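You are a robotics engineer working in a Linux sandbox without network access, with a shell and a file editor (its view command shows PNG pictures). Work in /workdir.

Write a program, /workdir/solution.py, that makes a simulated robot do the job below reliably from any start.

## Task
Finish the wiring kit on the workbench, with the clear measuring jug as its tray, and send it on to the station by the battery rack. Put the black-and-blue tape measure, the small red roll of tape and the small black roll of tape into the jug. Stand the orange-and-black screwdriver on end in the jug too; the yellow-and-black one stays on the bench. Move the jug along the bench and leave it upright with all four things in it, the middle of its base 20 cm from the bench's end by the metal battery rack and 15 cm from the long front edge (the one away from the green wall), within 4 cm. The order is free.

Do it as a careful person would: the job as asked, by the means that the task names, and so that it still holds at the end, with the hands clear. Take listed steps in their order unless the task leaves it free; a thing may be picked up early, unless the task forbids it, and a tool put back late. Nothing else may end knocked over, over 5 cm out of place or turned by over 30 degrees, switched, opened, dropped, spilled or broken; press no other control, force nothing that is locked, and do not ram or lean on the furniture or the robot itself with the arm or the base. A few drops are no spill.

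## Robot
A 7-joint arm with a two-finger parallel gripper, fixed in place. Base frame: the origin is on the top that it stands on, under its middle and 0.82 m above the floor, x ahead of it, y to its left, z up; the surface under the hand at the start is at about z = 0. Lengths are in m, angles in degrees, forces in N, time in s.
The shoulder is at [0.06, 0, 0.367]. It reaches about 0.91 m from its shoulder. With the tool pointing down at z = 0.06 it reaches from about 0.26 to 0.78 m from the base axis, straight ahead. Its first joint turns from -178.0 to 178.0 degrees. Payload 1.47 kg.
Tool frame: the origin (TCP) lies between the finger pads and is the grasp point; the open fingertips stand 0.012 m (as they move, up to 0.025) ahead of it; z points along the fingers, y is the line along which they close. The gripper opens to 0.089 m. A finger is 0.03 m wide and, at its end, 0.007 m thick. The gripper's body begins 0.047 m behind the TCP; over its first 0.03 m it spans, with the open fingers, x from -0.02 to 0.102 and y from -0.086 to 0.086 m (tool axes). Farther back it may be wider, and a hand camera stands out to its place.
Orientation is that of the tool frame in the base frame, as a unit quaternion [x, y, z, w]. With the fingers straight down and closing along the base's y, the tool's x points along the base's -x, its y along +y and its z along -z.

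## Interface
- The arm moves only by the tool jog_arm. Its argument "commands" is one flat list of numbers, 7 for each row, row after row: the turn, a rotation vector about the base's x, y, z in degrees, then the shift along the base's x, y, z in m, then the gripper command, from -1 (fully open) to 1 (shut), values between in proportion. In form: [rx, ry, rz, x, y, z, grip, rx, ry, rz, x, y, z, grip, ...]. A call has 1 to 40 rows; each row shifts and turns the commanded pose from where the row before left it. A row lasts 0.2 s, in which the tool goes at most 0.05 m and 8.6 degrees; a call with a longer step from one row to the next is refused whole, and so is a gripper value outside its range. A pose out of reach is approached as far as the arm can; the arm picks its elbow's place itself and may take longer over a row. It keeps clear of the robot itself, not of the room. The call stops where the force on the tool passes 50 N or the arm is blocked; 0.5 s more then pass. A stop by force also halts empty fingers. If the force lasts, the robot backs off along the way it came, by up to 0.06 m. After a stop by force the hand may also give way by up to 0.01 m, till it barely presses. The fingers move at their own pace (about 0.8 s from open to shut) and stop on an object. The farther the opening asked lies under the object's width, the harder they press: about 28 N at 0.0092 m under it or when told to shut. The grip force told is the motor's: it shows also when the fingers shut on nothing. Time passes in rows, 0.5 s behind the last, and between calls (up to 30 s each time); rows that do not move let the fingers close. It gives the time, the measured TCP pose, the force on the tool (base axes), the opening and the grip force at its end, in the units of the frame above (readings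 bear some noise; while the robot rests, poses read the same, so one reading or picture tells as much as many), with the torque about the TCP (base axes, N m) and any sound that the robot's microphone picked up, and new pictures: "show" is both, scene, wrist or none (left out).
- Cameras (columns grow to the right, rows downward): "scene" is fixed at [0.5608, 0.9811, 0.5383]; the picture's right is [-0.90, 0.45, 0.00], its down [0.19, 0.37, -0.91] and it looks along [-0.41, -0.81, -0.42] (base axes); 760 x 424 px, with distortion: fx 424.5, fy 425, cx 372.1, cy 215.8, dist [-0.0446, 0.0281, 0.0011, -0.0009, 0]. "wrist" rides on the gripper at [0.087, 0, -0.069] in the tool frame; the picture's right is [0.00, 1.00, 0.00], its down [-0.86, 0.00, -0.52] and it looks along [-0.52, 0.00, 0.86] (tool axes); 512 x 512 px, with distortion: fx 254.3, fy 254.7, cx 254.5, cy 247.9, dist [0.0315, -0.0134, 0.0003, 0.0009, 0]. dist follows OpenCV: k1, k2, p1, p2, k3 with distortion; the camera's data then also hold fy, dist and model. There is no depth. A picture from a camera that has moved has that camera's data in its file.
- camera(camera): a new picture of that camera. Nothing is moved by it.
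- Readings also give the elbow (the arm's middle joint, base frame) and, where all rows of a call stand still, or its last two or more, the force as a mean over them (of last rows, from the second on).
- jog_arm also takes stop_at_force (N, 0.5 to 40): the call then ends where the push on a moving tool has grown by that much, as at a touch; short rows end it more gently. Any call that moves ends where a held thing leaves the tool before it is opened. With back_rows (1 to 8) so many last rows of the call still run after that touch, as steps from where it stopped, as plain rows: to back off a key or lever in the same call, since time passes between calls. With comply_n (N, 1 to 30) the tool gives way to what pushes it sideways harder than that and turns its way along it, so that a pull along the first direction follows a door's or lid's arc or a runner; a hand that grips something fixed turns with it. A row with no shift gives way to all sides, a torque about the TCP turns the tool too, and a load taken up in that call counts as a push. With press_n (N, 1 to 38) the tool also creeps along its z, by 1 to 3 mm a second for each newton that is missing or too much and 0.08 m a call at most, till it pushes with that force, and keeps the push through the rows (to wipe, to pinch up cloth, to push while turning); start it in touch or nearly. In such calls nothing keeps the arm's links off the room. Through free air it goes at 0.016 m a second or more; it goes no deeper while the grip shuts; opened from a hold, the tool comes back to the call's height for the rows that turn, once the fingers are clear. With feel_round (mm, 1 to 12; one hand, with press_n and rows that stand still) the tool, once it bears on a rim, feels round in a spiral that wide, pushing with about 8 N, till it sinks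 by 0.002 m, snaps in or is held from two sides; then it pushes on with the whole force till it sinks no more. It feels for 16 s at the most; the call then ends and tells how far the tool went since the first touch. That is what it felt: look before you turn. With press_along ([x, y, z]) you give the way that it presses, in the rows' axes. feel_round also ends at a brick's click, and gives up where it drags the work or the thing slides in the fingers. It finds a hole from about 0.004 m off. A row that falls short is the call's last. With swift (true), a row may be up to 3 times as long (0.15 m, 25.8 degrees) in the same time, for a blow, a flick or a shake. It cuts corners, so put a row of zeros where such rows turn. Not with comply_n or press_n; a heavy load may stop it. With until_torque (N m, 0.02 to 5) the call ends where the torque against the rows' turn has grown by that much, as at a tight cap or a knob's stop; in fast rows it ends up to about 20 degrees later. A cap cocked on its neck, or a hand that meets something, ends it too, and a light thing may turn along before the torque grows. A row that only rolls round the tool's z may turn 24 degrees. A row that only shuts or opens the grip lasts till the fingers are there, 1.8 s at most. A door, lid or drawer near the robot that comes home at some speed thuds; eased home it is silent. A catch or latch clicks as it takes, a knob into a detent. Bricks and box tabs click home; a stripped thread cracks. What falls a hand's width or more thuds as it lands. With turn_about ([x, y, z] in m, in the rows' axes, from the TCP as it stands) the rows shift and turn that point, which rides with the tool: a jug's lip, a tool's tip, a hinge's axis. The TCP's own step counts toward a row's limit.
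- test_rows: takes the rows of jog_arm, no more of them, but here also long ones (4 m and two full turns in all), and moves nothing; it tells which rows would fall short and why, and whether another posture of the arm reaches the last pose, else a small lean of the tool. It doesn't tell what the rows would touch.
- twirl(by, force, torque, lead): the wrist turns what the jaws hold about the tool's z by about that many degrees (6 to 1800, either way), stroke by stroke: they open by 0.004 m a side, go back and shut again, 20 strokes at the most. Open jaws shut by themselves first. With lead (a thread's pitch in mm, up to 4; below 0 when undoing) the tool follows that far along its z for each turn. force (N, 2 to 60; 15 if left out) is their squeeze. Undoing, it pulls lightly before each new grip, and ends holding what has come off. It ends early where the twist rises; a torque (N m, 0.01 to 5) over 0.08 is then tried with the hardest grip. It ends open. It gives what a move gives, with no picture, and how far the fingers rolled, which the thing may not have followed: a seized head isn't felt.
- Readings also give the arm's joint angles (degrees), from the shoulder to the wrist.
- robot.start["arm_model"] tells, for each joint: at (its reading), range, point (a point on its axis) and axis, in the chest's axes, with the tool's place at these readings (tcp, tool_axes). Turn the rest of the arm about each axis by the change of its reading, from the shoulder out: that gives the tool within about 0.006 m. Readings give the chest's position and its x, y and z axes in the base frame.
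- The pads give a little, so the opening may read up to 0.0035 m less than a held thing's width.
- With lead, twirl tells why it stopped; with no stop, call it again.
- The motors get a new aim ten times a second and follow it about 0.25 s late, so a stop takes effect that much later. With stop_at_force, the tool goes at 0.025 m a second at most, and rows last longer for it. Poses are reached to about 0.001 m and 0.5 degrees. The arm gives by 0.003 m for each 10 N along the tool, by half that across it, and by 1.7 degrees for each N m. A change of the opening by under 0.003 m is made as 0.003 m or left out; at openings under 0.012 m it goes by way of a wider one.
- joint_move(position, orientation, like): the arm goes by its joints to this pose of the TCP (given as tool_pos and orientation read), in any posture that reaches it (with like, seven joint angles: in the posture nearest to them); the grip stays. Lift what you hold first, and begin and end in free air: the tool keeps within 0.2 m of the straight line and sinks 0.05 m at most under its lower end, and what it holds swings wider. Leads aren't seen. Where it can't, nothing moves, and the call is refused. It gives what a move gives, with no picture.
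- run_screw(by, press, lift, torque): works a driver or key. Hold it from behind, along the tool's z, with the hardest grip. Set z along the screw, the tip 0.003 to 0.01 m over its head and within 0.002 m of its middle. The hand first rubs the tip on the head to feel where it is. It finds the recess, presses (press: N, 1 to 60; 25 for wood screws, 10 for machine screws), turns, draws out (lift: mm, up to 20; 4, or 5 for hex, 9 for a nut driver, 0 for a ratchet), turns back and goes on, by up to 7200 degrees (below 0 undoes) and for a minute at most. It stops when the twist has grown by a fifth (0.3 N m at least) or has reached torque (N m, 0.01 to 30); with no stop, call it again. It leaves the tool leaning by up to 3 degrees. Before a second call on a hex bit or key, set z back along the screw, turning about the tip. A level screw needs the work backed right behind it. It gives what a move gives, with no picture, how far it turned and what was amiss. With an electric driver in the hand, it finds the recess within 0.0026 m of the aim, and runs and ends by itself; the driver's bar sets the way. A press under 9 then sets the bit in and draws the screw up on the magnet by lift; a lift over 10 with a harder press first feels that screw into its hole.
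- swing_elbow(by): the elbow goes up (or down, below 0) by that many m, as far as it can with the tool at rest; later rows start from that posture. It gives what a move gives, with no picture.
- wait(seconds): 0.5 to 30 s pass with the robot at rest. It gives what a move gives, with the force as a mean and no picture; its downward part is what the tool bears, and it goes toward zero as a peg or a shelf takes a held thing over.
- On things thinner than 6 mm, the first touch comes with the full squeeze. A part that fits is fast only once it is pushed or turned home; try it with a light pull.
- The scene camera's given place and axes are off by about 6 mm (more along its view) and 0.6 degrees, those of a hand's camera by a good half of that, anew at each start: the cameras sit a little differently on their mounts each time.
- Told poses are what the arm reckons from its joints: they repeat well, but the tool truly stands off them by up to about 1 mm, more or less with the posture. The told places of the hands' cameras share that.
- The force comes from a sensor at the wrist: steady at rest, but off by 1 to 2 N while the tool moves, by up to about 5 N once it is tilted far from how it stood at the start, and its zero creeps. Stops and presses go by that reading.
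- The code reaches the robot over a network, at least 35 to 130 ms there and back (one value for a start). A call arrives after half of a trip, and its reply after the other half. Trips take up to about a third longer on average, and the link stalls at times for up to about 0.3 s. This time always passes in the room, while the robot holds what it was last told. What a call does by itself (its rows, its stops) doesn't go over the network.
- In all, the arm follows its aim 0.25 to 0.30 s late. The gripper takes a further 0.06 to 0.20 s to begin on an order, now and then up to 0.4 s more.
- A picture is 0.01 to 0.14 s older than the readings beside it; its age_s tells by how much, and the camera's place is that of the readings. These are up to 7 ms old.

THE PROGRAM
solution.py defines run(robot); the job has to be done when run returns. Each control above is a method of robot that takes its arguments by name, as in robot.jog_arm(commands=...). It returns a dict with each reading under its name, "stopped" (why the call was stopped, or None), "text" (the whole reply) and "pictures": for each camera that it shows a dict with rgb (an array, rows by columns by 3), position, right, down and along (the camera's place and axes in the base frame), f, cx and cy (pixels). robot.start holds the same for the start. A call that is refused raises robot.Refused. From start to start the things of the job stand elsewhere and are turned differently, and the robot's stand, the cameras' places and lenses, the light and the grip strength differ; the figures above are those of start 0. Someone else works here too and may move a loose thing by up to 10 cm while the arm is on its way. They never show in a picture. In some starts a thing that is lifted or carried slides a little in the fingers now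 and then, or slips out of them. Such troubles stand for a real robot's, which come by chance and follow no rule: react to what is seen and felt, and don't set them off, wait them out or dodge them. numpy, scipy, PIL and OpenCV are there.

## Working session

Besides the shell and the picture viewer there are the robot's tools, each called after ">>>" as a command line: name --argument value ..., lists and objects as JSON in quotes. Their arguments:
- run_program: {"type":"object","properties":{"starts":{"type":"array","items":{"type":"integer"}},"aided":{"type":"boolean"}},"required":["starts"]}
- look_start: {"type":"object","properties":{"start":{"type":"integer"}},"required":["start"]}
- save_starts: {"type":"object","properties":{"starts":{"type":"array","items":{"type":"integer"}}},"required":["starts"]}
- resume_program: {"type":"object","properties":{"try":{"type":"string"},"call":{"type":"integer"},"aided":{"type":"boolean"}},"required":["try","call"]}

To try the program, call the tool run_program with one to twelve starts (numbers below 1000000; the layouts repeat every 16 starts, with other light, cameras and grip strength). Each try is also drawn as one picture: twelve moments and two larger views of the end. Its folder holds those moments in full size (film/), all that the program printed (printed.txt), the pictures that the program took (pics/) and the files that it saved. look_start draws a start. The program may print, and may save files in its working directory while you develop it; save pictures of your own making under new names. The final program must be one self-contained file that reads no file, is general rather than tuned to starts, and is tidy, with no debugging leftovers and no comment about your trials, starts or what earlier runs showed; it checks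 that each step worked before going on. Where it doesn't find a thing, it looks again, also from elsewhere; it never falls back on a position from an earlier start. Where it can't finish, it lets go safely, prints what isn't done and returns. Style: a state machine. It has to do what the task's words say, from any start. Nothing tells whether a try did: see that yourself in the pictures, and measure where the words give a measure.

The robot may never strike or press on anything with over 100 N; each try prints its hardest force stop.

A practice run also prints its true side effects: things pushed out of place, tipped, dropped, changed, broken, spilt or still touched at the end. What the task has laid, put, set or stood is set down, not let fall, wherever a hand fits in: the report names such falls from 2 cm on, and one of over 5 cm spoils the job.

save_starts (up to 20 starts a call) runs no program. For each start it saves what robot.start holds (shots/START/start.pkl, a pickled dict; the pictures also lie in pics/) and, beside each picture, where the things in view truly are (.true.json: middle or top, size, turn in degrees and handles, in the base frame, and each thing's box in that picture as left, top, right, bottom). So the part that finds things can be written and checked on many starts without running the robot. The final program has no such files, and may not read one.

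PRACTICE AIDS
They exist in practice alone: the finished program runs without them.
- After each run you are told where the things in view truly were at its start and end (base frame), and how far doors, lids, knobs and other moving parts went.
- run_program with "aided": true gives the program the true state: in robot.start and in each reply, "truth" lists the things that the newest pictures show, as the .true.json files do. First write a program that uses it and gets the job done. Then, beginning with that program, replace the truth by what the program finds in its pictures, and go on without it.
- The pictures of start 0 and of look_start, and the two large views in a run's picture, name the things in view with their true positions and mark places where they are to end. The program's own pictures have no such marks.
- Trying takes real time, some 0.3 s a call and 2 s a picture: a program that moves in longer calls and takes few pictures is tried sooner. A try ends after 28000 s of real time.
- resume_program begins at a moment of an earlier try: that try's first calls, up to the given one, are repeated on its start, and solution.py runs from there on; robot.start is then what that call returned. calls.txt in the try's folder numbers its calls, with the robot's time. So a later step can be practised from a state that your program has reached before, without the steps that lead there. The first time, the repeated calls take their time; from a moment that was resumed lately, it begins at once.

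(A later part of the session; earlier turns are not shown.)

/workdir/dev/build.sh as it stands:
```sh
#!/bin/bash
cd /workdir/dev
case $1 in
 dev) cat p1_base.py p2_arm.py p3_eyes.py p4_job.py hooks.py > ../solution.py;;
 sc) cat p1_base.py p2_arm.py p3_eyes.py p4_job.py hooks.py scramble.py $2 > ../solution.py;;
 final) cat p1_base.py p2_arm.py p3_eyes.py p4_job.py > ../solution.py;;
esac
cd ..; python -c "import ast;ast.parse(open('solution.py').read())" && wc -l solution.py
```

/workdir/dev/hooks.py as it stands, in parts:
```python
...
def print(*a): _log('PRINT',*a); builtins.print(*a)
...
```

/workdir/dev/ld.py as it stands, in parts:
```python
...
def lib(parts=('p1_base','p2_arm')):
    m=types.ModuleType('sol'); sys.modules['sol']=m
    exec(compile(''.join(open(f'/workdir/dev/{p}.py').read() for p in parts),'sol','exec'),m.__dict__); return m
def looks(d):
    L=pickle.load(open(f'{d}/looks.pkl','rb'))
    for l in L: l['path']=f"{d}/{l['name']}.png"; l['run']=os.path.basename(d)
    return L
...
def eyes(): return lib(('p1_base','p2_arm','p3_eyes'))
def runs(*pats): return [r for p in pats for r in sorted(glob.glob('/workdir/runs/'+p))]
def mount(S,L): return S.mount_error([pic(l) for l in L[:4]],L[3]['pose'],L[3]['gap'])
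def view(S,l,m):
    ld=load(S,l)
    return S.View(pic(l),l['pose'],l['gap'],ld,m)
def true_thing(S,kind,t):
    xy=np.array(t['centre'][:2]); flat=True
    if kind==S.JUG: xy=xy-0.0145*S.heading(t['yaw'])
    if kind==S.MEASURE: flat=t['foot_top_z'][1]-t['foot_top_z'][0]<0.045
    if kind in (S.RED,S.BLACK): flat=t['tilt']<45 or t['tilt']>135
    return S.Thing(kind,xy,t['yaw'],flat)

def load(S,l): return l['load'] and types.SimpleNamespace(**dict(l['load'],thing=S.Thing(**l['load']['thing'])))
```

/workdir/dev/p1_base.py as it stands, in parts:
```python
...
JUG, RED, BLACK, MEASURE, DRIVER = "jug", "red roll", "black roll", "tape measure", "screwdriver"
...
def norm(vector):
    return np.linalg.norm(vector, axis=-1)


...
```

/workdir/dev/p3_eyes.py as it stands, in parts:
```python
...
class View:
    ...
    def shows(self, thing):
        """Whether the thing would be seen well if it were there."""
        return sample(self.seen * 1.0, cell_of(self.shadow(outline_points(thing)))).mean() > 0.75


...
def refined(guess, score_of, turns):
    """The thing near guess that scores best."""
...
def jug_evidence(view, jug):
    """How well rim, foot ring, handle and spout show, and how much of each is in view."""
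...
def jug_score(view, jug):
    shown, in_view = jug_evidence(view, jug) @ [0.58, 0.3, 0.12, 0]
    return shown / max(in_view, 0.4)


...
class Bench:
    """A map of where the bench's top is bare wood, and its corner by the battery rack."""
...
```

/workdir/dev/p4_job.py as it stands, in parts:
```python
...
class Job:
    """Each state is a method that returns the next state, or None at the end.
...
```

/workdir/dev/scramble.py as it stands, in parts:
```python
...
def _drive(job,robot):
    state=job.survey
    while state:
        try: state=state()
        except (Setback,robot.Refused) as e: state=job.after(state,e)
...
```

>>> run_program --starts '[41,44]' --aided true

```text
start 41: the program ran to its end; ended at 332 s after 219 calls; force stops 0; side effects: none; picture: runs/014_start41/film.png
truly, at the start (base frame, m): tape measure middle [0.354, 0.354, 0.033], turned 69.0 degrees; measuring jug middle [0.257, 0.087, 0.073], turned -122.0 degrees; insulating tape middle [0.25, 0.267, 0.01], turned 130.0 degrees; insulating tape middle [0.347, 0.483, 0.01], turned -10.0 degrees; cross screwdriver middle [0.328, -0.393, 0.015], turned 9.0 degrees; workbench top [0.0, -0.13, 0.0], turned 90.0 degrees
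truly, at the end (base frame, m): tape measure middle [0.267, 0.614, 0.075], turned 68.0 degrees; measuring jug middle [0.258, 0.628, 0.073], turned 147.0 degrees; insulating tape middle [0.268, 0.615, 0.032], turned -161.0 degrees; insulating tape middle [0.267, 0.616, 0.013], turned -107.0 degrees; cross screwdriver middle [0.233, 0.606, 0.101], turned 106.0 degrees; workbench top [0.0, -0.13, 0.0], turned 90.0 degrees; black inverter clamp middle [0.11, 0.429, 0.007], turned 90.0 degrees; wing nut of the black inverter clamp middle [0.127, 0.399, 0.008], turned to 0.0 degrees (shut 0.0, open 180.0); spanner middle [0.094, 0.735, 0.004], turned 155.0 degrees; wing nut of the right red link clamp middle [0.118, 0.341, 0.008], turned to -0.0 degrees (shut 0.0, open 180.0); right red link clamp middle [0.135, 0.311, 0.007], turned -90.0 degrees
truly, parts that move: wing nut of the black inverter clamp turns from 0 (shut) to 180 (open) degrees: 0 at the start, 0 to 0 on the way, 0 at the end; wing nut of the right red link clamp turns from 0 (shut) to 180 (open) degrees: -0 at the start, -0 to -0 on the way, -0 at the end; wing nut of the right black link clamp turns from 0 (shut) to 180 (open) degrees: -0 at the start, -0 to -0 on the way, -0 at the end; multimeter dial turns from -50 (shut) to 50 (open) degrees: 0 at the start, 0 to 0 on the way, 0 at the end; wing nut of the left red link clamp turns from 0 (shut) to 180 (open) degrees: 0 at the start, 0 to 0 on the way, 0 at the end; wing nut of the left black link clamp turns from 0 (shut) to 180 (open) degrees: 0 at the start, 0 to 0 on the way, 0 at the end; right bench drawer slides from 0 (shut) to 360 (open) mm: 0 at the start, 0 to 0 on the way, 0 at the end; middle bench drawer slides from 0 (shut) to 360 (open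) mm: 0 at the start, 0 to 0 on the way, 0 at the end
Setback: the tape measure isn't between the fingers
PLACED tape measure [0.33 0.74] 160
PLACED red roll [0.19 0.77] 80
SCRAMBLED at 102.8
Done: the jug stands at its place with all four things in it.

start 44: the program ran to its end; ended at 268 s after 239 calls; force stops 0; side effects: none; picture: runs/014_start44/film.png
truly, at the start (base frame, m): tape measure middle [0.334, 0.686, 0.033], turned -123.0 degrees; measuring jug middle [0.266, 0.091, 0.073], turned -38.0 degrees; insulating tape middle [0.396, 0.384, 0.01], turned -108.0 degrees; insulating tape middle [0.253, 0.445, 0.01], turned 124.0 degrees; cross screwdriver middle [0.215, -0.183, 0.015], turned 74.0 degrees; workbench top [0.0, -0.13, 0.0], turned 90.0 degrees; red post cover middle [-0.204, 0.299, 0.188], turned 0.0 degrees; right red link clamp middle [0.135, 0.311, 0.007], turned -90.0 degrees; wing nut of the right red link clamp middle [0.118, 0.341, 0.008], turned to -0.0 degrees (shut 0.0, open 180.0); wing nut of the black inverter clamp middle [0.127, 0.4, 0.008], turned to 0.0 degrees (shut 0.0, open 180.0); right black link clamp middle [0.065, 0.311, 0.007], turned -90.0 degrees; wing nut of the right black link clamp middle [0.048, 0.341, 0.008], turned to -0.0 degrees (shut 0.0, open 180.0); black inverter clamp middle [0.11, 0.429, 0.007], turned 90.0 degrees
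truly, at the end (base frame, m): tape measure middle [0.27, 0.622, 0.075], turned 81.0 degrees; measuring jug middle [0.27, 0.631, 0.073], turned 81.0 degrees; insulating tape middle [0.268, 0.618, 0.032], turned 15.0 degrees; insulating tape middle [0.264, 0.617, 0.013], turned -116.0 degrees; cross screwdriver middle [0.237, 0.61, 0.097], turned 88.0 degrees; workbench top [0.0, -0.13, 0.0], turned 90.0 degrees; black inverter clamp middle [0.11, 0.429, 0.007], turned 90.0 degrees; wing nut of the black inverter clamp middle [0.127, 0.4, 0.008], turned to 0.0 degrees (shut 0.0, open 180.0); wing nut of the right red link clamp middle [0.118, 0.341, 0.008], turned to -0.0 degrees (shut 0.0, open 180.0); spanner middle [0.094, 0.735, 0.004], turned 155.0 degrees; right red link clamp middle [0.135, 0.311, 0.007], turned -90.0 degrees
truly, parts that move: wing nut of the right red link clamp turns from 0 (shut) to 180 (open) degrees: -0 at the start, -0 to -0 on the way, -0 at the end; wing nut of the black inverter clamp turns from 0 (shut) to 180 (open) degrees: 0 at the start, 0 to 0 on the way, 0 at the end; wing nut of the right black link clamp turns from 0 (shut) to 180 (open) degrees: -0 at the start, -0 to -0 on the way, -0 at the end; multimeter dial turns from -50 (shut) to 50 (open) degrees: 0 at the start, 0 to 0 on the way, 0 at the end; wing nut of the left red link clamp turns from 0 (shut) to 180 (open) degrees: 0 at the start, 0 to 0 on the way, 0 at the end; wing nut of the left black link clamp turns from 0 (shut) to 180 (open) degrees: 0 at the start, 0 to 0 on the way, 0 at the end; right bench drawer slides from 0 (shut) to 360 (open) mm: 0 at the start, 0 to 0 on the way, 0 at the end; middle bench drawer slides from 0 (shut) to 360 (open) mm: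 0 at the start, 0 to 0 on the way, 0 at the end
Setback: there is no way to take the tape measure
Setback: there is no way to take the tape measure
Setback: there is no way to take the tape measure
Setback: there is no way to take the tape measure
Setback: there is no way to take the tape measure
Setback: there is no way to take the tape measure
Setback: there is no way to take the tape measure
Setback: there is no way to take the tape measure
Setback: there is no way to take the tape measure
Setback: there is no way to take the tape measure
Setback: there is no way to take the tape measure
Setback: there is no way to take the tape measure
Setback: there is no way to take the tape measure
Setback: there is no way to take the tape measure
Setback: there is no way to take the tape measure
Not done: the black roll isn't in the jug.
Not done: the red roll isn't in the jug.
Not done: the tape measure isn't in the jug.
Not done: the screwdriver isn't in the jug.
Not done: the jug isn't at its place.
SCRAMBLED at 71.7
Setback: the fingers met something on the way to the red roll
Done: the jug stands at its place with all four things in it.
```

```bash
cd /workdir; r=runs/014_start41; grep -n -B7 -A4 'PRINT Setback' $r/log.txt | cut -c1-210; echo ....; awk '/SCRAMBLED/{f=1} f' $r/log.txt | awk '/reach red/{f=1} /reach jug/{f=0} f' | cut -c1-200; r=runs/014_start44;  grep -n -B7 -A6 'PRINT Setback: the fingers' $r/log.txt | cut -c1-230
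```

```text
10-  plan take the tape measure #0 of 4 cost 1.42 legs 4 [0.359, 0.356, 0.042, -21.391, -32.0, 0.0] 0.089
11-  still L06__drive_tape False tap(0.356 0.355 66 up s0.87 e2 y-3)
12-  plan take the tape measure #0 of 6 cost 1.09 legs 2 [0.362, 0.352, 0.042, -24.243, -32.0, 0.0] 0.089
13-  still L07__drive_tape True tap(0.358 0.354 63 up s0.88 e4 y-6)
14-> close_in tape measure t28.1 [0.401, 0.335, 0.11] [-24.0, -32.0, -0.0] gap 0.0888 Fz -2.5 J [35, 34, -1, 110, 32, 59, 36] elb 0.58
15-  feel left 0.0008 None
16-  still L08__drive_tape False tap(0.382 0.347 -4 s0.72 e28 y-73)
17:PRINT Setback: the tape measure isn't between the fingers
18-> recover tape measure t32.3 [0.361, 0.352, 0.042] [-24.0, -32.0, 0.0] gap 0.0888 Fz -2.5 J [37, 40, 2, 113, 37, 49, 33] elb 0.56
19-> reach tape measure t35.0 [0.39, 0.339, 0.093] [-24.0, -32.0, 0.0] gap 0.0888 Fz -2.6 J [35, 35, 0, 111, 33, 56, 35] elb 0.58
20-  study L09__drive_tape 0.5s scr(0.330 -0.392 9 s0.76 e2 y-0) jug(0.267 0.102 -123 s0.58 e4 y-1) bla(0.345 0.488 0 s0.73 e5) red(0.249 0.269 0 s0.76 e2) tap(0.353 0.358 69 up s0.84 e5 y-0)
21-  plan take the tape measure #0 of 4 cost 1.41 legs 4 [0.347, 0.361, 0.042, -21.298, 32.0, 0.0] 0.089
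....
> reach red roll t149.8 [0.321, 0.124, 0.36] [26.0, -7.0, -0.0] gap 0.068 Fz -0.4 J [25, -31, 0, 139, 0, 80, 0] elb 0.65
  study L29__drive_red 1.3s scr(0.330 -0.392 9 s0.76 e2 y-0) jug(0.266 0.101 -123 s0.61 e2 y-1) red(0.187 0.774 0 s0.75 e3) tap(0.328 0.745 156 up s0.82 e4 y-2)
  plan take the red roll #0 of 221 cost 3.94 legs 4 [0.184, 0.768, 0.027, 60.0, 20.0, 0.0] 0.089
  still L30__drive_red True red(0.190 0.772 0 s0.78 e1)
> close_in red roll t159.6 [0.17, 0.744, 0.103] [60.0, 21.0, 0.0] gap 0.0888 Fz 0.1 J [86, 62, -5, 66, -7, 33, 29] elb 0.46
  feel left 0.0006 None
  still L31__drive_red True red(0.190 0.771 0 s0.77 e1)
> grip red roll t164.0 [0.184, 0.768, 0.027] [60.0, 20.0, 0.0] gap 0.0888 Fz -0.2 J [84, 82, -4, 41, -6, 39, 28] elb 0.36
> stow red roll t166.8 [0.184, 0.768, 0.028] [60.0, 20.0, 0.0] gap 0.0619 Fz 1.8 J [84, 82, -4, 40, -6, 39, 28] elb 0.36
  plan get into the jug #0 of 180 cost 17.89 legs 4 [0.269, 0.098, 0.137, 140.0, 20.0, 0.0] 
  still L32__drive_red True jug(0.267 0.098 -123 s0.81 e2 y-1)
  feel left 0.0006 None
  still L33__drive_red True jug(0.267 0.098 -123 s0.83 e3 y-1)
> let_go red roll t176.9 [0.27, 0.097, 0.137] [140.0, 20.0, -0.0] gap 0.0619 Fz -1.6 J [29, -13, -17, 167, 20, 40, -144] elb 0.66
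> check_stowed red roll t178.8 [0.27, 0.097, 0.137] [140.0, 20.0, -0.0] gap 0.0689 Fz -1.2 J [29, -13, -16, 167, 20, 40, -144] elb 0.66
  study L34__drive_red 1.2s scr(0.330 -0.392 9 s0.76 e2 y-0) tap(0.328 0.745 156 up s0.82 e4 y-2) jug(0.265 0.101 -123 s0.61 e2 y-1)
  shows_in_jug L34__drive_red True
> reach tape measure t183.5 [0.321, 0.124, 0.36] [25.0, -7.0, 0.0] gap 0.0689 Fz -0.5 J [25, -31, 0, 139, 0, 79, 0] elb 0.64
  study L35__drive_tape 1.3s scr(0.330 -0.392 9 s0.76 e2 y-0) jug(0.265 0.101 -123 s0.61 e2 y-1) tap(0.329 0.744 155 up s0.83 e3 y-3)
  plan take the tape measure #8 of 49 cost 8.99 legs 4 [0.327, 0.742, 0.041, 64.605, 20.0, 0.0] 0.089
  still L36__drive_tape True tap(0.329 0.742 158 up s0.85 e1 y-0)
> close_in tape measure t194.8 [0.315, 0.718, 0.116] [65.0, 20.0, -0.0] gap 0.0888 Fz 0.0 J [72, 62, -2, 64, -2, 34, 8] elb 0.46
  feel left 0.0015 None
  still L37__drive_tape True tap(0.330 0.743 156 up s0.85 e1 y-2)
> grip tape measure t198.8 [0.327, 0.741, 0.04] [65.0, 20.0, -0.0] gap 0.0888 Fz 0.2 J [71, 82, -1, 38, -2, 40, 7] elb 0.35
> park tape measure t201.2 [0.327, 0.741, 0.04] [65.0, 20.0, 0.0] gap 0.0731 Fz 0.4 J [71, 82, -1, 38, -2, 40, 7] elb 0.35
  plan set the tape measure down #0 of 1956 cost 1.99 legs 4 [0.317, 0.478, 0.04, 64.872, 20.099, 0.057] 
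  feel left 0.0019 stopped in row 11: the force on the tool changed by as much as was asked; the commanded pose now lies on the row's line, as far along as the tool got
> let_go tape measure t211.6 [0.318, 0.478, 0.04] [65.0, 20.0, 0.0] gap 0.0731 Fz -1.8 J [59, 40, 2, 126, -1, -6, -3] elb 0.56
> reach tape measure t214.1 [0.31, 0.463, 0.087] [65.0, 20.0, 0.0] gap 0.0888 Fz -0.1 J [58, 30, 3, 132, -1, -2, -3] elb 0.59
  study L38__drive_tape 0.5s scr(0.330 -0.392 9 s0.76 e2 y-0) jug(0.265 0.101 -123 s0.61 e2 y-1) tap(0.317 0.481 163 up s0.78 e3 y5)
  plan take the tape measure #0 of 68 cost 0.56 legs 4 [0.317, 0.481, 0.065, -16.965, 0.0, 0.0] 0.066
  still L39__drive_tape False tap(0.320 0.483 156 up s0.73 e2 y-2)
  plan take the tape measure #0 of 112 cost 0.24 legs 2 [0.32, 0.483, 0.065, -24.269, 0.0, 0.0] 0.066
  still L40__drive_tape True tap(0.321 0.483 155 up s0.74 e2 y-3)
> close_in tape measure t225.2 [0.32, 0.484, 0.145] [-24.0, 0.0, -0.0] gap 0.0655 Fz -0.1 J [60, 29, 2, 109, -2, 42, 87] elb 0.60
  feel left 0.0008 None
  still L41__drive_tape True tap(0.320 0.483 156 up s0.71 e2 y-2)
> grip tape measure t229.5 [0.32, 0.484, 0.065] [-25.0, -0.0, 0.0] gap 0.0655 Fz -0.1 J [61, 39, 0, 109, 0, 32, 86] elb 0.56
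> stow tape measure t231.1 [0.32, 0.484, 0.065] [-25.0, -0.0, 0.0] gap 0.0319 Fz 0.0 J [61, 39, 0, 109, 0, 32, 86] elb 0.56
  plan get into the jug #0 of 90 cost 17.74 legs 3 [0.265, 0.101, 0.116, -20.0, 0.0, 0.0] 
  still L42__drive_tape True jug(0.265 0.101 -120 s0.79 e1 y2)
  feel left 0.0020 None
  still L43__drive_tape True jug(0.265 0.099 -120 s0.76 e1 y2)
> let_go tape measure t242.3 [0.266, 0.1, 0.118] [-20.0, 0.0, -0.0] gap 0.0319 Fz -2.9 J [40, -17, -20, 177, -17, 20, 56] elb 0.66
> check_stowed tape measure t244.1 [0.266, 0.1, 0.118] [-20.0, 0.0, -0.0] gap 0.0384 Fz -0.1 J [40, -17, -20, 177, -17, 20, 56] elb 0.66
  study L44__drive_tape 1.1s scr(0.330 -0.392 9 s0.76 e2 y-0) jug(0.266 0.101 -120 s0.56 e2 y2)
  shows_in_jug L44__drive_tape True
112-  shows_in_jug L30__drive_black True
113-> reach red roll t112.0 [0.315, 0.129, 0.36] [27.0, -8.0, 0.0] gap 0.0688 Fz -0.2 J [26, -31, 0, 139, 0, 80, 0] elb 0.65
114-  study L31__drive_red 0.6s jug(0.257 0.100 -39 s0.81 e2 y-1) scr(0.214 -0.191 74 s0.77 e8 y-0) red(0.396 0.385 0 s0.75 e1) tap(0.329 0.685 89 up s0.68 e5 y32)
115-  plan take the red roll #0 of 306 cost 0.15 legs 4 [0.396, 0.385, 0.023, 40.0, 0.0, 0.0] 0.089
116-  still L32__drive_red True red(0.395 0.383 0 s0.81 e1)
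117-> close_in red roll t119.4 [0.397, 0.384, 0.103] [40.0, 0.0, -0.0] gap 0.0889 Fz 0.1 J [46, 29, 3, 119, -2, 32, 11] elb 0.60
118-  feel left 0.0079 stopped in row 16: the force on the tool changed by as much as was asked; the commanded pose now lies on the row's line, as far along as the tool got
119:PRINT Setback: the fingers met something on the way to the red roll
120-> recover red roll t123.5 [0.397, 0.385, 0.031] [40.0, 0.0, 0.0] gap 0.0889 Fz 1.0 J [46, 39, 2, 117, -3, 24, 11] elb 0.56
121-> reach red roll t125.8 [0.396, 0.384, 0.091] [40.0, 0.0, -0.0] gap 0.0889 Fz 0.0 J [46, 30, 3, 119, -3, 30, 11] elb 0.59
122-  study L33__drive_red 0.7s scr(0.214 -0.191 74 s0.77 e8 y-0) jug(0.256 0.100 -36 s0.73 e2 y2) red(0.342 0.428 0 s0.79 e1) tap(0.329 0.683 90 up s0.68 e6 y33)
123-  study L34__drive_red 1.0s scr(0.214 -0.191 74 s0.77 e8 y-0) tap(0.329 0.683 90 up s0.68 e6 y33) jug(0.256 0.100 -36 s0.70 e2 y2) red(0.342 0.428 0 s0.76 e1)
124-  plan take the red roll #0 of 306 cost 0.12 legs 4 [0.342, 0.428, 0.023, 60.0, 0.0, 0.0] 0.089
125-  still L35__drive_red True red(0.342 0.427 0 s0.80 e1)
```

```bash
cd /workdir; cat > dev/sc_again.py <<'E'
def run(robot):
    rng=np.random.default_rng(int(robot.start['pictures']['wrist']['cx']*1000))
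    off=[(0.06,0.07),(-0.07,0.03),(0.09,-0.03),(0.0,0.09)][rng.integers(4)]; print('OFFSET',off)
    job=Job(robot); g0=Bench.goal
    Bench.goal=lambda self: g0(self)+np.array(off)*(DRIVER not in job.inside)
    _drive(job,robot)
E
dev/build.sh sc sc_again.py
```

```text
1512 solution.py
```

>>> run_program --starts '[42,43,45,47,48]' --aided true

```text
start 42: the program ran to its end; ended at 280 s after 180 calls; force stops 0; side effects: none; picture: runs/015_start42/film.png
truly, at the start (base frame, m): tape measure middle [0.342, 0.614, 0.033], turned -126.0 degrees; measuring jug middle [0.258, 0.118, 0.073], turned 28.0 degrees; insulating tape middle [0.393, 0.45, 0.01], turned -11.0 degrees; insulating tape middle [0.175, 0.6, 0.01], turned -147.0 degrees; cross screwdriver middle [0.242, -0.219, 0.015], turned 55.0 degrees; right red link clamp middle [0.135, 0.311, 0.007], turned -90.0 degrees; wing nut of the black inverter clamp middle [0.127, 0.4, 0.008], turned to 0.0 degrees (shut 0.0, open 180.0); wing nut of the right red link clamp middle [0.118, 0.341, 0.008], turned to -0.0 degrees (shut 0.0, open 180.0); black inverter clamp middle [0.11, 0.429, 0.007], turned 90.0 degrees; right black link clamp middle [0.065, 0.311, 0.007], turned -90.0 degrees
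truly, at the end (base frame, m): tape measure middle [0.331, 0.689, 0.075], turned 165.0 degrees; measuring jug middle [0.349, 0.686, 0.073], turned -19.0 degrees; insulating tape middle [0.339, 0.688, 0.032], turned -69.0 degrees; insulating tape middle [0.343, 0.688, 0.013], turned 159.0 degrees; cross screwdriver middle [0.318, 0.661, 0.107], turned -115.0 degrees; spanner middle [0.094, 0.735, 0.004], turned 155.0 degrees; black inverter clamp middle [0.11, 0.429, 0.007], turned 90.0 degrees; wing nut of the black inverter clamp middle [0.127, 0.4, 0.008], turned to 0.0 degrees (shut 0.0, open 180.0)
truly, parts that move: wing nut of the black inverter clamp turns from 0 (shut) to 180 (open) degrees: 0 at the start, 0 to 0 on the way, 0 at the end; wing nut of the right red link clamp turns from 0 (shut) to 180 (open) degrees: -0 at the start, -0 to -0 on the way, -0 at the end; wing nut of the right black link clamp turns from 0 (shut) to 180 (open) degrees: -0 at the start, -0 to -0 on the way, -0 at the end; multimeter dial turns from -50 (shut) to 50 (open) degrees: 0 at the start, 0 to 0 on the way, 0 at the end; wing nut of the left red link clamp turns from 0 (shut) to 180 (open) degrees: 0 at the start, 0 to 0 on the way, 0 at the end; wing nut of the left black link clamp turns from 0 (shut) to 180 (open) degrees: 0 at the start, 0 to 0 on the way, 0 at the end; right bench drawer slides from 0 (shut) to 360 (open) mm: 0 at the start, 0 to 0 on the way, 0 at the end; middle bench drawer slides from 0 (shut) to 360 (open) mm: 0 at the start, 0 to 0 on the way, 0 at the end
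OFFSET (0.06, 0.07)
Setback: the screwdriver has shifted in the fingers
Setback: there is no way to take the jug
Setback: there is no way to take the jug
Setback: there is no way to take the jug
Setback: there is no way to take the jug
Setback: there is no way to take the jug
Setback: there is no way to take the jug
Setback: there is no way to take the jug
Setback: there is no way to take the jug
Not done: the jug isn't at its place.

start 43: the program ran to its end; ended at 234 s after 343 calls; force stops 0; side effects: none; picture: runs/015_start43/film.png
truly, at the start (base frame, m): tape measure middle [0.35, 0.473, 0.033], turned 161.0 degrees; measuring jug middle [0.27, 0.046, 0.073], turned 76.0 degrees; insulating tape middle [0.223, 0.275, 0.01], turned 85.0 degrees; insulating tape middle [0.319, 0.324, 0.01], turned -80.0 degrees; cross screwdriver middle [0.327, -0.381, 0.015], turned 21.0 degrees; workbench top [0.0, -0.13, 0.0], turned 90.0 degrees
truly, at the end (base frame, m): tape measure middle [0.332, 0.682, 0.075], turned 72.0 degrees; measuring jug middle [0.343, 0.679, 0.073], turned -30.0 degrees; insulating tape middle [0.332, 0.68, 0.032], turned -34.0 degrees; insulating tape middle [0.331, 0.678, 0.013], turned 172.0 degrees; cross screwdriver middle [0.302, 0.678, 0.099], turned 80.0 degrees; workbench top [0.0, -0.13, 0.0], turned 90.0 degrees; spanner middle [0.094, 0.735, 0.004], turned 155.0 degrees; black inverter clamp middle [0.11, 0.429, 0.007], turned 90.0 degrees; wing nut of the black inverter clamp middle [0.127, 0.399, 0.008], turned to 0.0 degrees (shut 0.0, open 180.0)
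truly, parts that move: wing nut of the black inverter clamp turns from 0 (shut) to 180 (open) degrees: 0 at the start, 0 to 0 on the way, 0 at the end; wing nut of the right red link clamp turns from 0 (shut) to 180 (open) degrees: -0 at the start, -0 to -0 on the way, -0 at the end; wing nut of the right black link clamp turns from 0 (shut) to 180 (open) degrees: -0 at the start, -0 to -0 on the way, -0 at the end; multimeter dial turns from -50 (shut) to 50 (open) degrees: 0 at the start, 0 to 0 on the way, 0 at the end; wing nut of the left red link clamp turns from 0 (shut) to 180 (open) degrees: 0 at the start, 0 to 0 on the way, 0 at the end; wing nut of the left black link clamp turns from 0 (shut) to 180 (open) degrees: 0 at the start, 0 to 0 on the way, 0 at the end; right bench drawer slides from 0 (shut) to 360 (open) mm: 0 at the start, 0 to 0 on the way, 0 at the end; middle bench drawer slides from 0 (shut) to 360 (open) mm: 0 at the start, 0 to 0 on the way, 0 at the end
OFFSET (0.06, 0.07)
Setback: there is no way to take the jug
Setback: there is no way to take the jug
Setback: there is no way to take the jug
Setback: there is no way to take the jug
Setback: there is no way to take the jug
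Setback: there is no way to take the jug
Setback: there is no way to take the jug
Setback: there is no way to take the jug
Not done: the jug isn't at its place.

start 45: the program ran to its end; ended at 217 s after 331 calls; force stops 0; side effects: none; picture: runs/015_start45/film.png
truly, at the start (base frame, m): tape measure middle [0.395, 0.483, 0.033], turned 63.0 degrees; measuring jug middle [0.356, 0.116, 0.073], turned 88.0 degrees; insulating tape middle [0.243, 0.441, 0.01], turned -31.0 degrees; insulating tape middle [0.176, 0.592, 0.01], turned 149.0 degrees; cross screwdriver middle [0.376, -0.121, 0.015], turned -90.0 degrees
truly, at the end (base frame, m): tape measure middle [0.328, 0.693, 0.075], turned 119.0 degrees; measuring jug middle [0.319, 0.698, 0.073], turned 149.0 degrees; insulating tape middle [0.328, 0.693, 0.032], turned 32.0 degrees; insulating tape middle [0.325, 0.692, 0.013], turned -154.0 degrees; cross screwdriver middle [0.356, 0.668, 0.099], turned 62.0 degrees; spanner middle [0.094, 0.735, 0.004], turned 155.0 degrees; black inverter clamp middle [0.11, 0.429, 0.007], turned 90.0 degrees; wing nut of the black inverter clamp middle [0.127, 0.4, 0.008], turned to 0.0 degrees (shut 0.0, open 180.0)
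truly, parts that move: wing nut of the black inverter clamp turns from 0 (shut) to 180 (open) degrees: 0 at the start, 0 to 0 on the way, 0 at the end; wing nut of the right red link clamp turns from 0 (shut) to 180 (open) degrees: -0 at the start, -0 to -0 on the way, -0 at the end; wing nut of the right black link clamp turns from 0 (shut) to 180 (open) degrees: -0 at the start, -0 to -0 on the way, -0 at the end; multimeter dial turns from -50 (shut) to 50 (open) degrees: 0 at the start, 0 to 0 on the way, 0 at the end; wing nut of the left red link clamp turns from 0 (shut) to 180 (open) degrees: 0 at the start, 0 to 0 on the way, 0 at the end; wing nut of the left black link clamp turns from 0 (shut) to 180 (open) degrees: 0 at the start, 0 to 0 on the way, 0 at the end; right bench drawer slides from 0 (shut) to 360 (open) mm: 0 at the start, 0 to 0 on the way, 0 at the end; middle bench drawer slides from 0 (shut) to 360 (open) mm: 0 at the start, 0 to 0 on the way, 0 at the end
OFFSET (0.06, 0.07)
Setback: there is no way to take the jug
Setback: there is no way to take the jug
Setback: there is no way to take the jug
Setback: there is no way to take the jug
Setback: there is no way to take the jug
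Setback: there is no way to take the jug
Setback: there is no way to take the jug
Setback: there is no way to take the jug
Not done: the jug isn't at its place.

start 47: the program ran to its end; ended at 286 s after 381 calls; force stops 0; side effects: none; picture: runs/015_start47/film.png
truly, at the start (base frame, m): tape measure middle [0.284, 0.529, 0.033], turned -26.0 degrees; measuring jug middle [0.278, 0.082, 0.073], turned -120.0 degrees; insulating tape middle [0.223, 0.329, 0.01], turned 63.0 degrees; insulating tape middle [0.382, 0.458, 0.01], turned -31.0 degrees; cross screwdriver middle [0.235, -0.255, 0.015], turned 70.0 degrees; workbench top [0.0, -0.13, 0.0], turned 90.0 degrees; wing nut of the black inverter clamp middle [0.127, 0.399, 0.008], turned to 0.0 degrees (shut 0.0, open 180.0); wing nut of the right red link clamp middle [0.118, 0.341, 0.008], turned to -0.0 degrees (shut 0.0, open 180.0); black inverter clamp middle [0.11, 0.429, 0.007], turned 90.0 degrees; right red link clamp middle [0.135, 0.311, 0.007], turned -90.0 degrees; right black link clamp middle [0.065, 0.311, 0.007], turned -90.0 degrees; wing nut of the right black link clamp middle [0.048, 0.341, 0.008], turned to -0.0 degrees (shut 0.0, open 180.0); red post cover middle [-0.204, 0.299, 0.188], turned 0.0 degrees; red meter probe middle [-0.029, 0.239, 0.008], turned 144.0 degrees
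truly, at the end (base frame, m): tape measure middle [0.329, 0.683, 0.075], turned -116.0 degrees; measuring jug middle [0.322, 0.697, 0.073], turned 146.0 degrees; insulating tape middle [0.333, 0.684, 0.032], turned -31.0 degrees; insulating tape middle [0.333, 0.682, 0.013], turned -132.0 degrees; cross screwdriver middle [0.356, 0.666, 0.096], turned 57.0 degrees; workbench top [0.0, -0.13, 0.0], turned 90.0 degrees; spanner middle [0.094, 0.735, 0.004], turned 155.0 degrees; black inverter clamp middle [0.11, 0.429, 0.007], turned 90.0 degrees; wing nut of the black inverter clamp middle [0.127, 0.399, 0.008], turned to 0.0 degrees (shut 0.0, open 180.0)
truly, parts that move: wing nut of the black inverter clamp turns from 0 (shut) to 180 (open) degrees: 0 at the start, 0 to 0 on the way, 0 at the end; wing nut of the right red link clamp turns from 0 (shut) to 180 (open) degrees: -0 at the start, -0 to -0 on the way, -0 at the end; wing nut of the right black link clamp turns from 0 (shut) to 180 (open) degrees: -0 at the start, -0 to -0 on the way, -0 at the end; multimeter dial turns from -50 (shut) to 50 (open) degrees: 0 at the start, 0 to 0 on the way, 0 at the end; wing nut of the left red link clamp turns from 0 (shut) to 180 (open) degrees: 0 at the start, 0 to 0 on the way, 0 at the end; wing nut of the left black link clamp turns from 0 (shut) to 180 (open) degrees: 0 at the start, 0 to 0 on the way, 0 at the end; right bench drawer slides from 0 (shut) to 360 (open) mm: 0 at the start, 0 to 0 on the way, 0 at the end; middle bench drawer slides from 0 (shut) to 360 (open) mm: 0 at the start, 0 to 0 on the way, 0 at the end
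OFFSET (0.06, 0.07)
Setback: the screwdriver has shifted in the fingers
Setback: the arm was stopped: stopped in row 4: the held thing left the tool; the commanded pose is now the measured one
Setback: there is no way to take the jug
Setback: there is no way to take the jug
Setback: there is no way to take the jug
Setback: there is no way to take the jug
Setback: there is no way to take the jug
Setback: there is no way to take the jug
Setback: there is no way to take the jug
Setback: there is no way to take the jug
Not done: the jug isn't at its place.

start 48: the program ran to its end; ended at 245 s after 160 calls; force stops 0; side effects: none; picture: runs/015_start48/film.png
truly, at the start (base frame, m): tape measure middle [0.232, 0.523, 0.033], turned 99.0 degrees; measuring jug middle [0.28, 0.095, 0.073], turned 67.0 degrees; insulating tape middle [0.383, 0.363, 0.01], turned -119.0 degrees; insulating tape middle [0.371, 0.484, 0.01], turned 168.0 degrees; cross screwdriver middle [0.3, -0.299, 0.015], turned -89.0 degrees
truly, at the end (base frame, m): tape measure middle [0.287, 0.619, 0.075], turned 44.0 degrees; measuring jug middle [0.288, 0.627, 0.073], turned 33.0 degrees; insulating tape middle [0.283, 0.615, 0.032], turned -158.0 degrees; insulating tape middle [0.281, 0.615, 0.013], turned 127.0 degrees; cross screwdriver middle [0.252, 0.613, 0.096], turned 78.0 degrees; black inverter clamp middle [0.11, 0.429, 0.007], turned 90.0 degrees; wing nut of the black inverter clamp middle [0.127, 0.4, 0.008], turned to 0.0 degrees (shut 0.0, open 180.0); spanner middle [0.094, 0.735, 0.004], turned 155.0 degrees; wing nut of the right red link clamp middle [0.118, 0.341, 0.008], turned to -0.0 degrees (shut 0.0, open 180.0); right red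 link clamp middle [0.135, 0.311, 0.007], turned -90.0 degrees
truly, parts that move: wing nut of the black inverter clamp turns from 0 (shut) to 180 (open) degrees: 0 at the start, 0 to 0 on the way, 0 at the end; wing nut of the right red link clamp turns from 0 (shut) to 180 (open) degrees: -0 at the start, -0 to -0 on the way, -0 at the end; wing nut of the right black link clamp turns from 0 (shut) to 180 (open) degrees: -0 at the start, -0 to -0 on the way, -0 at the end; multimeter dial turns from -50 (shut) to 50 (open) degrees: 0 at the start, 0 to 0 on the way, 0 at the end; wing nut of the left red link clamp turns from 0 (shut) to 180 (open) degrees: 0 at the start, 0 to 0 on the way, 0 at the end; wing nut of the left black link clamp turns from 0 (shut) to 180 (open) degrees: 0 at the start, 0 to 0 on the way, 0 at the end; right bench drawer slides from 0 (shut) to 360 (open) mm: 0 at the start, 0 to 0 on the way, 0 at the end; middle bench drawer slides from 0 (shut) to 360 (open) mm: 0 at the start, 0 to 0 on the way, 0 at the end
OFFSET (0.06, 0.07)
Setback: the fingers missed the screwdriver
Done: the jug stands at its place with all four things in it.
```

```bash
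cd /workdir; r=runs/015_start48; grep -n -B9 -A5 'PRINT Setback' $r/log.txt | cut -c1-200; echo; tail -22 $r/log.txt | cut -c1-200; echo; r=runs/015_start42; awk '/^> stand/{f=1} /BLOCKED/{f=0} f' $r/log.txt | cut -c1-200; python - <<'E'
import sys; sys.path.insert(0,'dev')
from ld import *
L=looks('runs/015_start42'); a=[l for l in L if 'screw' in l['name']][-4:]
print([l['name'] for l in a], a[-1]['known']['screwdriver'])
cv2.imwrite('v/a.png',np.hstack([cv2.imread(l['path']) for l in (a[0],a[2],a[3])]))
E
```

```text
77-> reach screwdriver t142.5 [0.3, 0.609, 0.36] [68.0, 18.0, -0.0] gap 0.0208 Fz -0.2 J [68, 22, 1, 89, 0, 51, 0] elb 0.62
78-  study L28__drive_screwdriver 0.9s jug(0.336 0.687 -111 s0.49 e1 y-146) scr(0.301 -0.299 -90 s0.75 e2 y-1)
79-  plan take the screwdriver #0 of 192 cost 5.20 legs 4 [0.301, -0.29, 0.031, -89.945, -15.0, 0.0] 0.051000000000000004
80-  still L29__drive_screwdriver False scr(0.301 -0.293 -90 s0.74 e6 y-1)
81-  plan take the screwdriver #0 of 264 cost 4.98 legs 2 [0.301, -0.284, 0.031, -90.021, -15.0, 0.0] 0.051000000000000004
82-  still L30__drive_screwdriver True scr(0.301 -0.292 -90 s0.74 e7 y-1)
83-> close_in screwdriver t155.5 [0.301, -0.306, 0.109] [-90.0, -15.0, -0.0] gap 0.0507 Fz -0.3 J [-54, 18, -1, 134, 13, 42, 24] elb 0.63
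84-  feel left 0.0011 None
85-> grip screwdriver t160.0 [0.301, -0.285, 0.03] [-90.0, -15.0, -0.0] gap 0.0507 Fz -0.2 J [-56, 29, 3, 136, 16, 28, 23] elb 0.60
86:PRINT Setback: the fingers missed the screwdriver
87-> recover screwdriver t163.0 [0.301, -0.285, 0.03] [-90.0, -15.0, -0.0] gap 0.0504 Fz -0.1 J [-56, 29, 3, 136, 16, 28, 22] elb 0.60
88-> reach screwdriver t165.7 [0.3, -0.3, 0.088] [-90.0, -15.0, -0.0] gap 0.0504 Fz -0.1 J [-55, 20, 1, 135, 14, 38, 24] elb 0.62
89-  study L31__drive_screwdriver 1.2s jug(0.336 0.687 -111 s0.49 e1 y-146) scr(0.215 -0.280 -97 s0.75 e2 y-3)
90-  study L32__drive_screwdriver 0.8s jug(0.336 0.687 -111 s0.49 e1 y-146) scr(0.215 -0.280 -97 s0.74 e2 y-3)
91-  plan take the screwdriver #0 of 188 cost 1.65 legs 4 [0.223, -0.21, 0.03, 83.103, -10.0, 0.0] 0.057999999999999996

  feel left 0.0076 stopped in row 38: the force on the tool changed by as much as was asked; the commanded pose now lies on the row's line, as far along as the tool got
  rim_shows L37__drive_screwdriver True
> let_go screwdriver t210.3 [0.301, 0.681, 0.175] [68.0, 79.0, 4.0] gap 0.0335 Fz 0.2 J [71, 64, 2, 98, 3, -62, 2] elb 0.45
> check_jug screwdriver t213.2 [0.276, 0.616, 0.188] [68.0, 79.0, 4.0] gap 0.0559 Fz 0.0 J [70, 56, 2, 116, 3, -72, 2] elb 0.49
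  study L38__drive_screwdriver 0.5s jug(0.336 0.688 -111 s0.42 e1 y-146)
  find_standing L38__drive_screwdriver Thing(kind='screwdriver', xy=array([0.29826086, 0.64305627]), yaw=0.0, flat=False, score=0.0)
> reach jug t217.9 [0.304, 0.608, 0.36] [68.0, 18.0, -0.0] gap 0.0559 Fz -0.7 J [68, 22, 0, 88, 0, 52, 0] elb 0.62
  study L39__drive_jug 0.1s scr(0.298 0.643 0 up s0.00 e37 y-78) jug(0.336 0.688 -111 s0.44 e1 y-146)
  plan take the jug #0 of 28 cost 4.43 legs 4 [0.393, 0.675, 0.136, 79.0, 15.0, 3.5] 0.028
  still L40__drive_jug True jug(0.335 0.687 36 s0.57 e0 y1)
> close_in jug t223.5 [0.394, 0.654, 0.212] [79.0, 15.0, 4.0] gap 0.0276 Fz -0.3 J [58, 51, 5, 64, 5, 52, -20] elb 0.51
  feel left 0.0011 None
> grip jug t227.7 [0.394, 0.675, 0.136] [79.0, 15.0, 3.0] gap 0.0276 Fz -0.3 J [59, 63, 5, 56, 4, 48, -20] elb 0.45
> move_jug jug t229.0 [0.393, 0.675, 0.135] [79.0, 15.0, 3.0] gap 0.0065 Fz -0.3 J [59, 63, 5, 56, 4, 48, -20] elb 0.45
  plan set the jug down #0 of 144 cost 2.59 legs 4 [0.33, 0.607, 0.135, 79.296, 15.132, 3.315] 
  feel left 0.0024 None
> let_go jug t239.5 [0.331, 0.607, 0.136] [79.0, 15.0, 4.0] gap 0.0065 Fz -2.1 J [61, 43, 5, 93, 8, 31, -22] elb 0.55
> check_jug jug t242.5 [0.33, 0.593, 0.181] [79.0, 15.0, 3.0] gap 0.0229 Fz -0.4 J [60, 36, 5, 96, 8, 34, -21] elb 0.58
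  study L41__drive_jug 0.1s jug(0.277 0.619 33 s0.63 e1 y0)
  find_standing L41__drive_jug Thing(kind='screwdriver', xy=array([0.24489749, 0.5748457 ]), yaw=0.0, flat=False, score=0.0)
> leave jug t245.1 [0.251, 0.556, 0.36] [71.0, 15.0, -0.0] gap 0.0229 Fz -0.1 J [68, 11, 4, 103, -1, 51, 1] elb 0.65
PRINT Done: the jug stands at its place with all four things in it.

> stand screwdriver t201.0 [0.28, 0.549, 0.42] [68.0, 78.0, 0.0] gap 0.0331 Fz -0.3 J [67, 8, 1, 141, 0, -47, 0] elb 0.65
  plan stand the screwdriver in the jug #0 of 72 cost 0.64 legs 3 [0.338, 0.645, 0.178, 68.148, 76.638, -2.399] 
  sits_straight L33__drive_screwdriver True
  feel left 0.0483 stopped in row 31: the force on the tool changed by as much as was asked; the commanded pose now lies on the row's line, as far along as the tool got
  plan stand the screwdriver in the jug #0 of 72 cost 0.77 legs 3 [0.322, 0.703, 0.176, 68.148, 83.04, 2.399] 
  sits_straight L34__drive_screwdriver True
  feel left 0.0101 stopped in row 38: the force on the tool changed by as much as was asked; the commanded pose now lies on the row's line, as far along as the tool got
  rim_shows L35__drive_screwdriver False
> aim screwdriver t223.2 [0.323, 0.703, 0.176] [68.0, 83.0, 3.0] gap 0.032 Fz 0.8 J [69, 70, 2, 87, 2, -61, 0] elb 0.42
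  study L36__drive_screwdriver 0.1s jug(0.335 0.690 -18 s0.65 e0 y1)
  sits_straight L36__drive_screwdriver True
> stand screwdriver t232.7 [0.28, 0.551, 0.42] [68.0, 78.0, -0.0] gap 0.032 Fz -0.4 J [65, 8, 4, 141, 0, -46, -1] elb 0.65
  plan stand the screwdriver in the jug #0 of 72 cost 0.64 legs 3 [0.337, 0.647, 0.178, 68.259, 76.634, -2.393] 
  sits_straight L37__drive_screwdriver True
  feel left 0.0420 stopped in row 32: the force on the tool changed by as much as was asked; the commanded pose now lies on the row's line, as far along as the tool got
  plan stand the screwdriver in the jug #0 of 72 cost 0.69 legs 3 [0.315, 0.65, 0.178, 68.259, 75.881, 0.575] 
  sits_straight L38__drive_screwdriver True
  feel left 0.0106 stopped in row 38: the force on the tool changed by as much as was asked; the commanded pose now lies on the row's line, as far along as the tool got
> let_go screwdriver t253.6 [0.315, 0.651, 0.179] [68.0, 76.0, 0.0] gap 0.032 Fz 0.5 J [68, 59, 1, 106, 0, -61, -1] elb 0.48
> check_jug screwdriver t256.2 [0.29, 0.587, 0.195] [68.0, 76.0, 0.0] gap 0.0553 Fz 0.7 J [67, 50, 2, 124, 0, -70, -1] elb 0.51
  study L39__drive_screwdriver 0.2s jug(0.336 0.691 -18 s0.57 e0 y1)
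  find_standing L39__drive_screwdriver Thing(kind='screwdriver', xy=array([0.32127917, 0.66749103]), yaw=0.0, flat=False, score=0.0)
> reach jug t260.8 [0.303, 0.61, 0.36] [68.0, 18.0, 0.0] gap 0.0553 Fz 0.4 J [67, 22, 1, 88, -1, 51, 0] elb 0.62
  study L40__drive_jug 0.2s scr(0.321 0.667 0 up s0.00 e7 y115) jug(0.336 0.691 -18 s0.57 e0 y1)
['L36__drive_screwdriver', 'L37__drive_screwdriver', 'L38__drive_screwdriver', 'L39__drive_screwdriver'] {'name': 'cross screwdriver', 'centre': [0.318, 0.661, 0.107], 'size': [0.204, 0.034, 0.031], 'yaw': -115.0, 'tilt': 84, 'foot_top_z': [0.003, 0.21], 'handles': [[0.321, 0.667, 0.163]]}
```

View /workdir/v/a.png

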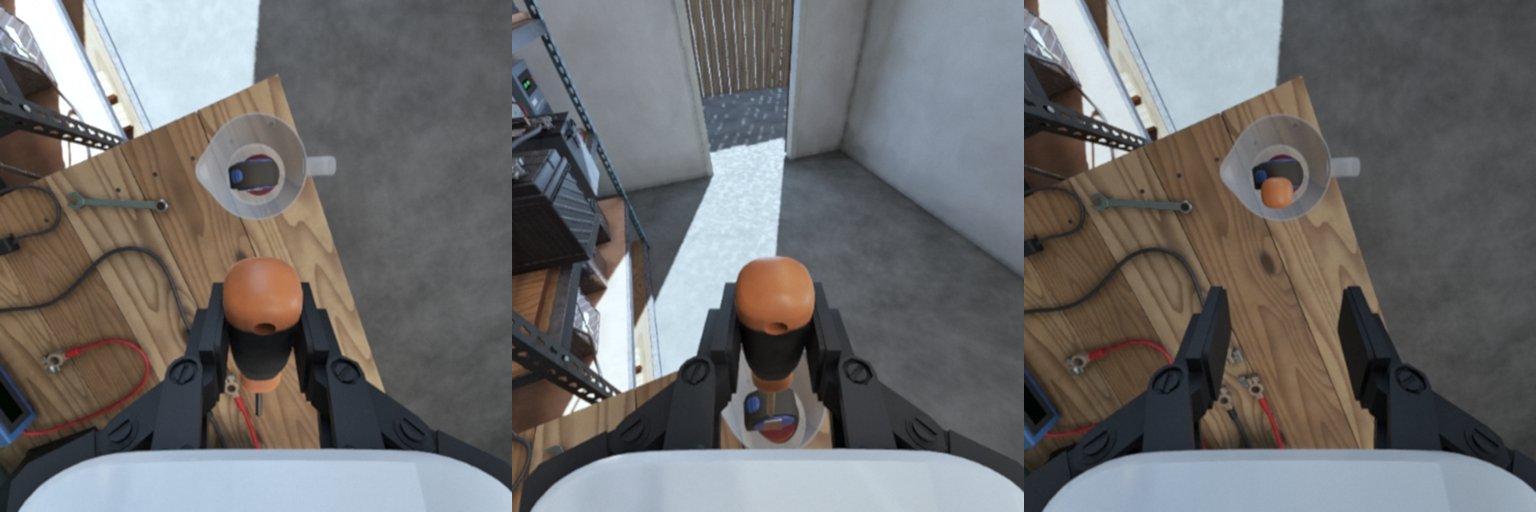

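```bash
cd /workdir; cat > dev/t_yaw.py <<'E'
import sys; sys.path.insert(0,'/workdir/dev')
from ld import *
from dataclasses import replace
S=eyes(); out=[]
for r in runs(*sys.argv[2:]):
    L=looks(r); m=mount(S,L)
    for l in L:
        t=l['seen'].get('jug')
        if not t or l['pose'][4]>45 or (l['load'] and l['load']['thing']['kind']=='jug'): continue
        th=true_thing(S,S.JUG,t)
        if S.norm(th.xy-l['pose'][:2])>0.3: continue
        v=view(S,l,m)
        j=S.refined(th,lambda x:S.jug_score(v,x),False)
        E=np.array([S.jug_evidence(v,replace(j,yaw=th.yaw+d)) for d in range(-180,180,3)])
        out.append(dict(path=l['path'],z=l['pose'][2],d=S.norm(th.xy-l['pose'][:2]),shows=v.shows(th),E=E,s=j.score,err=S.norm(j.xy-th.xy)))
pickle.dump(out,open(sys.argv[1],'wb'))
E
(OMP_NUM_THREADS=1 python dev/t_yaw.py /tmp/ya.pkl '011*' '012*' '015*' &) ; OMP_NUM_THREADS=1 python dev/t_yaw.py /tmp/yb.pkl '013*' '014*' '008*'; sleep 5; python - <<'E'
import pickle,numpy as np
O=pickle.load(open('/tmp/ya.pkl','rb'))+pickle.load(open('/tmp/yb.pkl','rb')); D=np.arange(-180,180,3)
print(len(O))
for w in ([1,1.3,.3],[1,.7,.3],[1,2,.3],[1,1.3,0],[1,1.3,.5]):
    res={}
    for o in O:
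        sh,iv=(o['E']@[0,0,w[0],w[1]]).T; e=abs(D[np.argmax(sh-w[2]*iv)])
        key=('hi' if o['z']>.3 else 'lo',bool(o['shows'])); res.setdefault(key,[]).append(e>20)
    print(w,{k:'%d/%d'%(sum(v),len(v)) for k,v in sorted(res.items())})
for o in O:
    sh,iv=(o['E']@[0,0,1,1.3]).T; i=np.argmax(sh-.3*iv)
    if abs(D[i])>20 and o['z']>.3 and o['shows']: print(o['path'][14:],D[i],'d%.2f'%o['d'],np.round(o['E'][60][0],2),np.round(o['E'][i][0],2))
E
```

```text
742
[1, 1.3, 0.3] {('hi', False): '20/48', ('hi', True): '15/313', ('lo', False): '98/221', ('lo', True): '8/160'}
[1, 0.7, 0.3] {('hi', False): '24/48', ('hi', True): '18/313', ('lo', False): '110/221', ('lo', True): '8/160'}
[1, 2, 0.3] {('hi', False): '19/48', ('hi', True): '18/313', ('lo', False): '97/221', ('lo', True): '13/160'}
[1, 1.3, 0] {('hi', False): '23/48', ('hi', True): '13/313', ('lo', False): '108/221', ('lo', True): '14/160'}
[1, 1.3, 0.5] {('hi', False): '23/48', ('hi', True): '22/313', ('lo', False): '97/221', ('lo', True): '12/160'}
011_start26/L01_survey_None.png 111 d0.20 [0.22 0.82 0.55 0.16] [0.22 0.81 0.52 0.  ]
012_start28/L01_survey_None.png -171 d0.21 [0.26 0.87 0.   0.1 ] [0.27 0.87 0.59 0.  ]
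012_start30/L05_reach_black.png 162 d0.20 [ 0.37  0.87  0.   -0.03] [0.42 0.87 0.62 0.  ]
012_start30/L37_reach_screwdriver.png 168 d0.23 [0.57 0.5  0.   0.36] [ 0.47  0.51  0.55 -0.02]
015_start48/L27__drive_jug.png -105 d0.08 [ 0.57  0.54 -0.81  0.42] [0.42 0.55 0.53 0.09]
015_start48/L38__drive_screwdriver.png -138 d0.08 [ 0.51  0.38 -0.76  0.26] [0.44 0.35 0.49 0.13]
015_start48/L39__drive_jug.png -138 d0.08 [ 0.52  0.37 -0.77  0.25] [0.44 0.34 0.47 0.14]
013_start33/L01_survey_None.png 135 d0.24 [0.17 0.86 0.   0.1 ] [0.18 0.86 0.44 0.  ]
013_start33/L02_survey_None.png -117 d0.11 [0.65 0.46 0.37 0.26] [ 0.51  0.46  0.94 -0.02]
014_start41/L05__drive_tape.png -93 d0.22 [ 0.21  0.82  0.94 -0.04] [0.25 0.81 0.52 0.  ]
014_start44/L01__drive_None.png -171 d0.21 [0.31 0.9  0.   0.24] [0.27 0.9  0.59 0.  ]
014_start44/L21__drive_None.png -171 d0.21 [0.28 0.9  0.   0.18] [0.27 0.9  0.56 0.  ]
014_start44/L33__drive_red.png -168 d0.25 [0.63 0.9  0.08 0.32] [ 0.45  0.89  0.73 -0.08]
014_start44/L34__drive_red.png 177 d0.28 [0.3  0.9  0.   0.26] [ 0.22  0.91  0.6  -0.04]
008_start22/L01_survey_None.png -87 d0.22 [0.3  0.84 0.56 0.12] [0.34 0.83 0.44 0.28]
```

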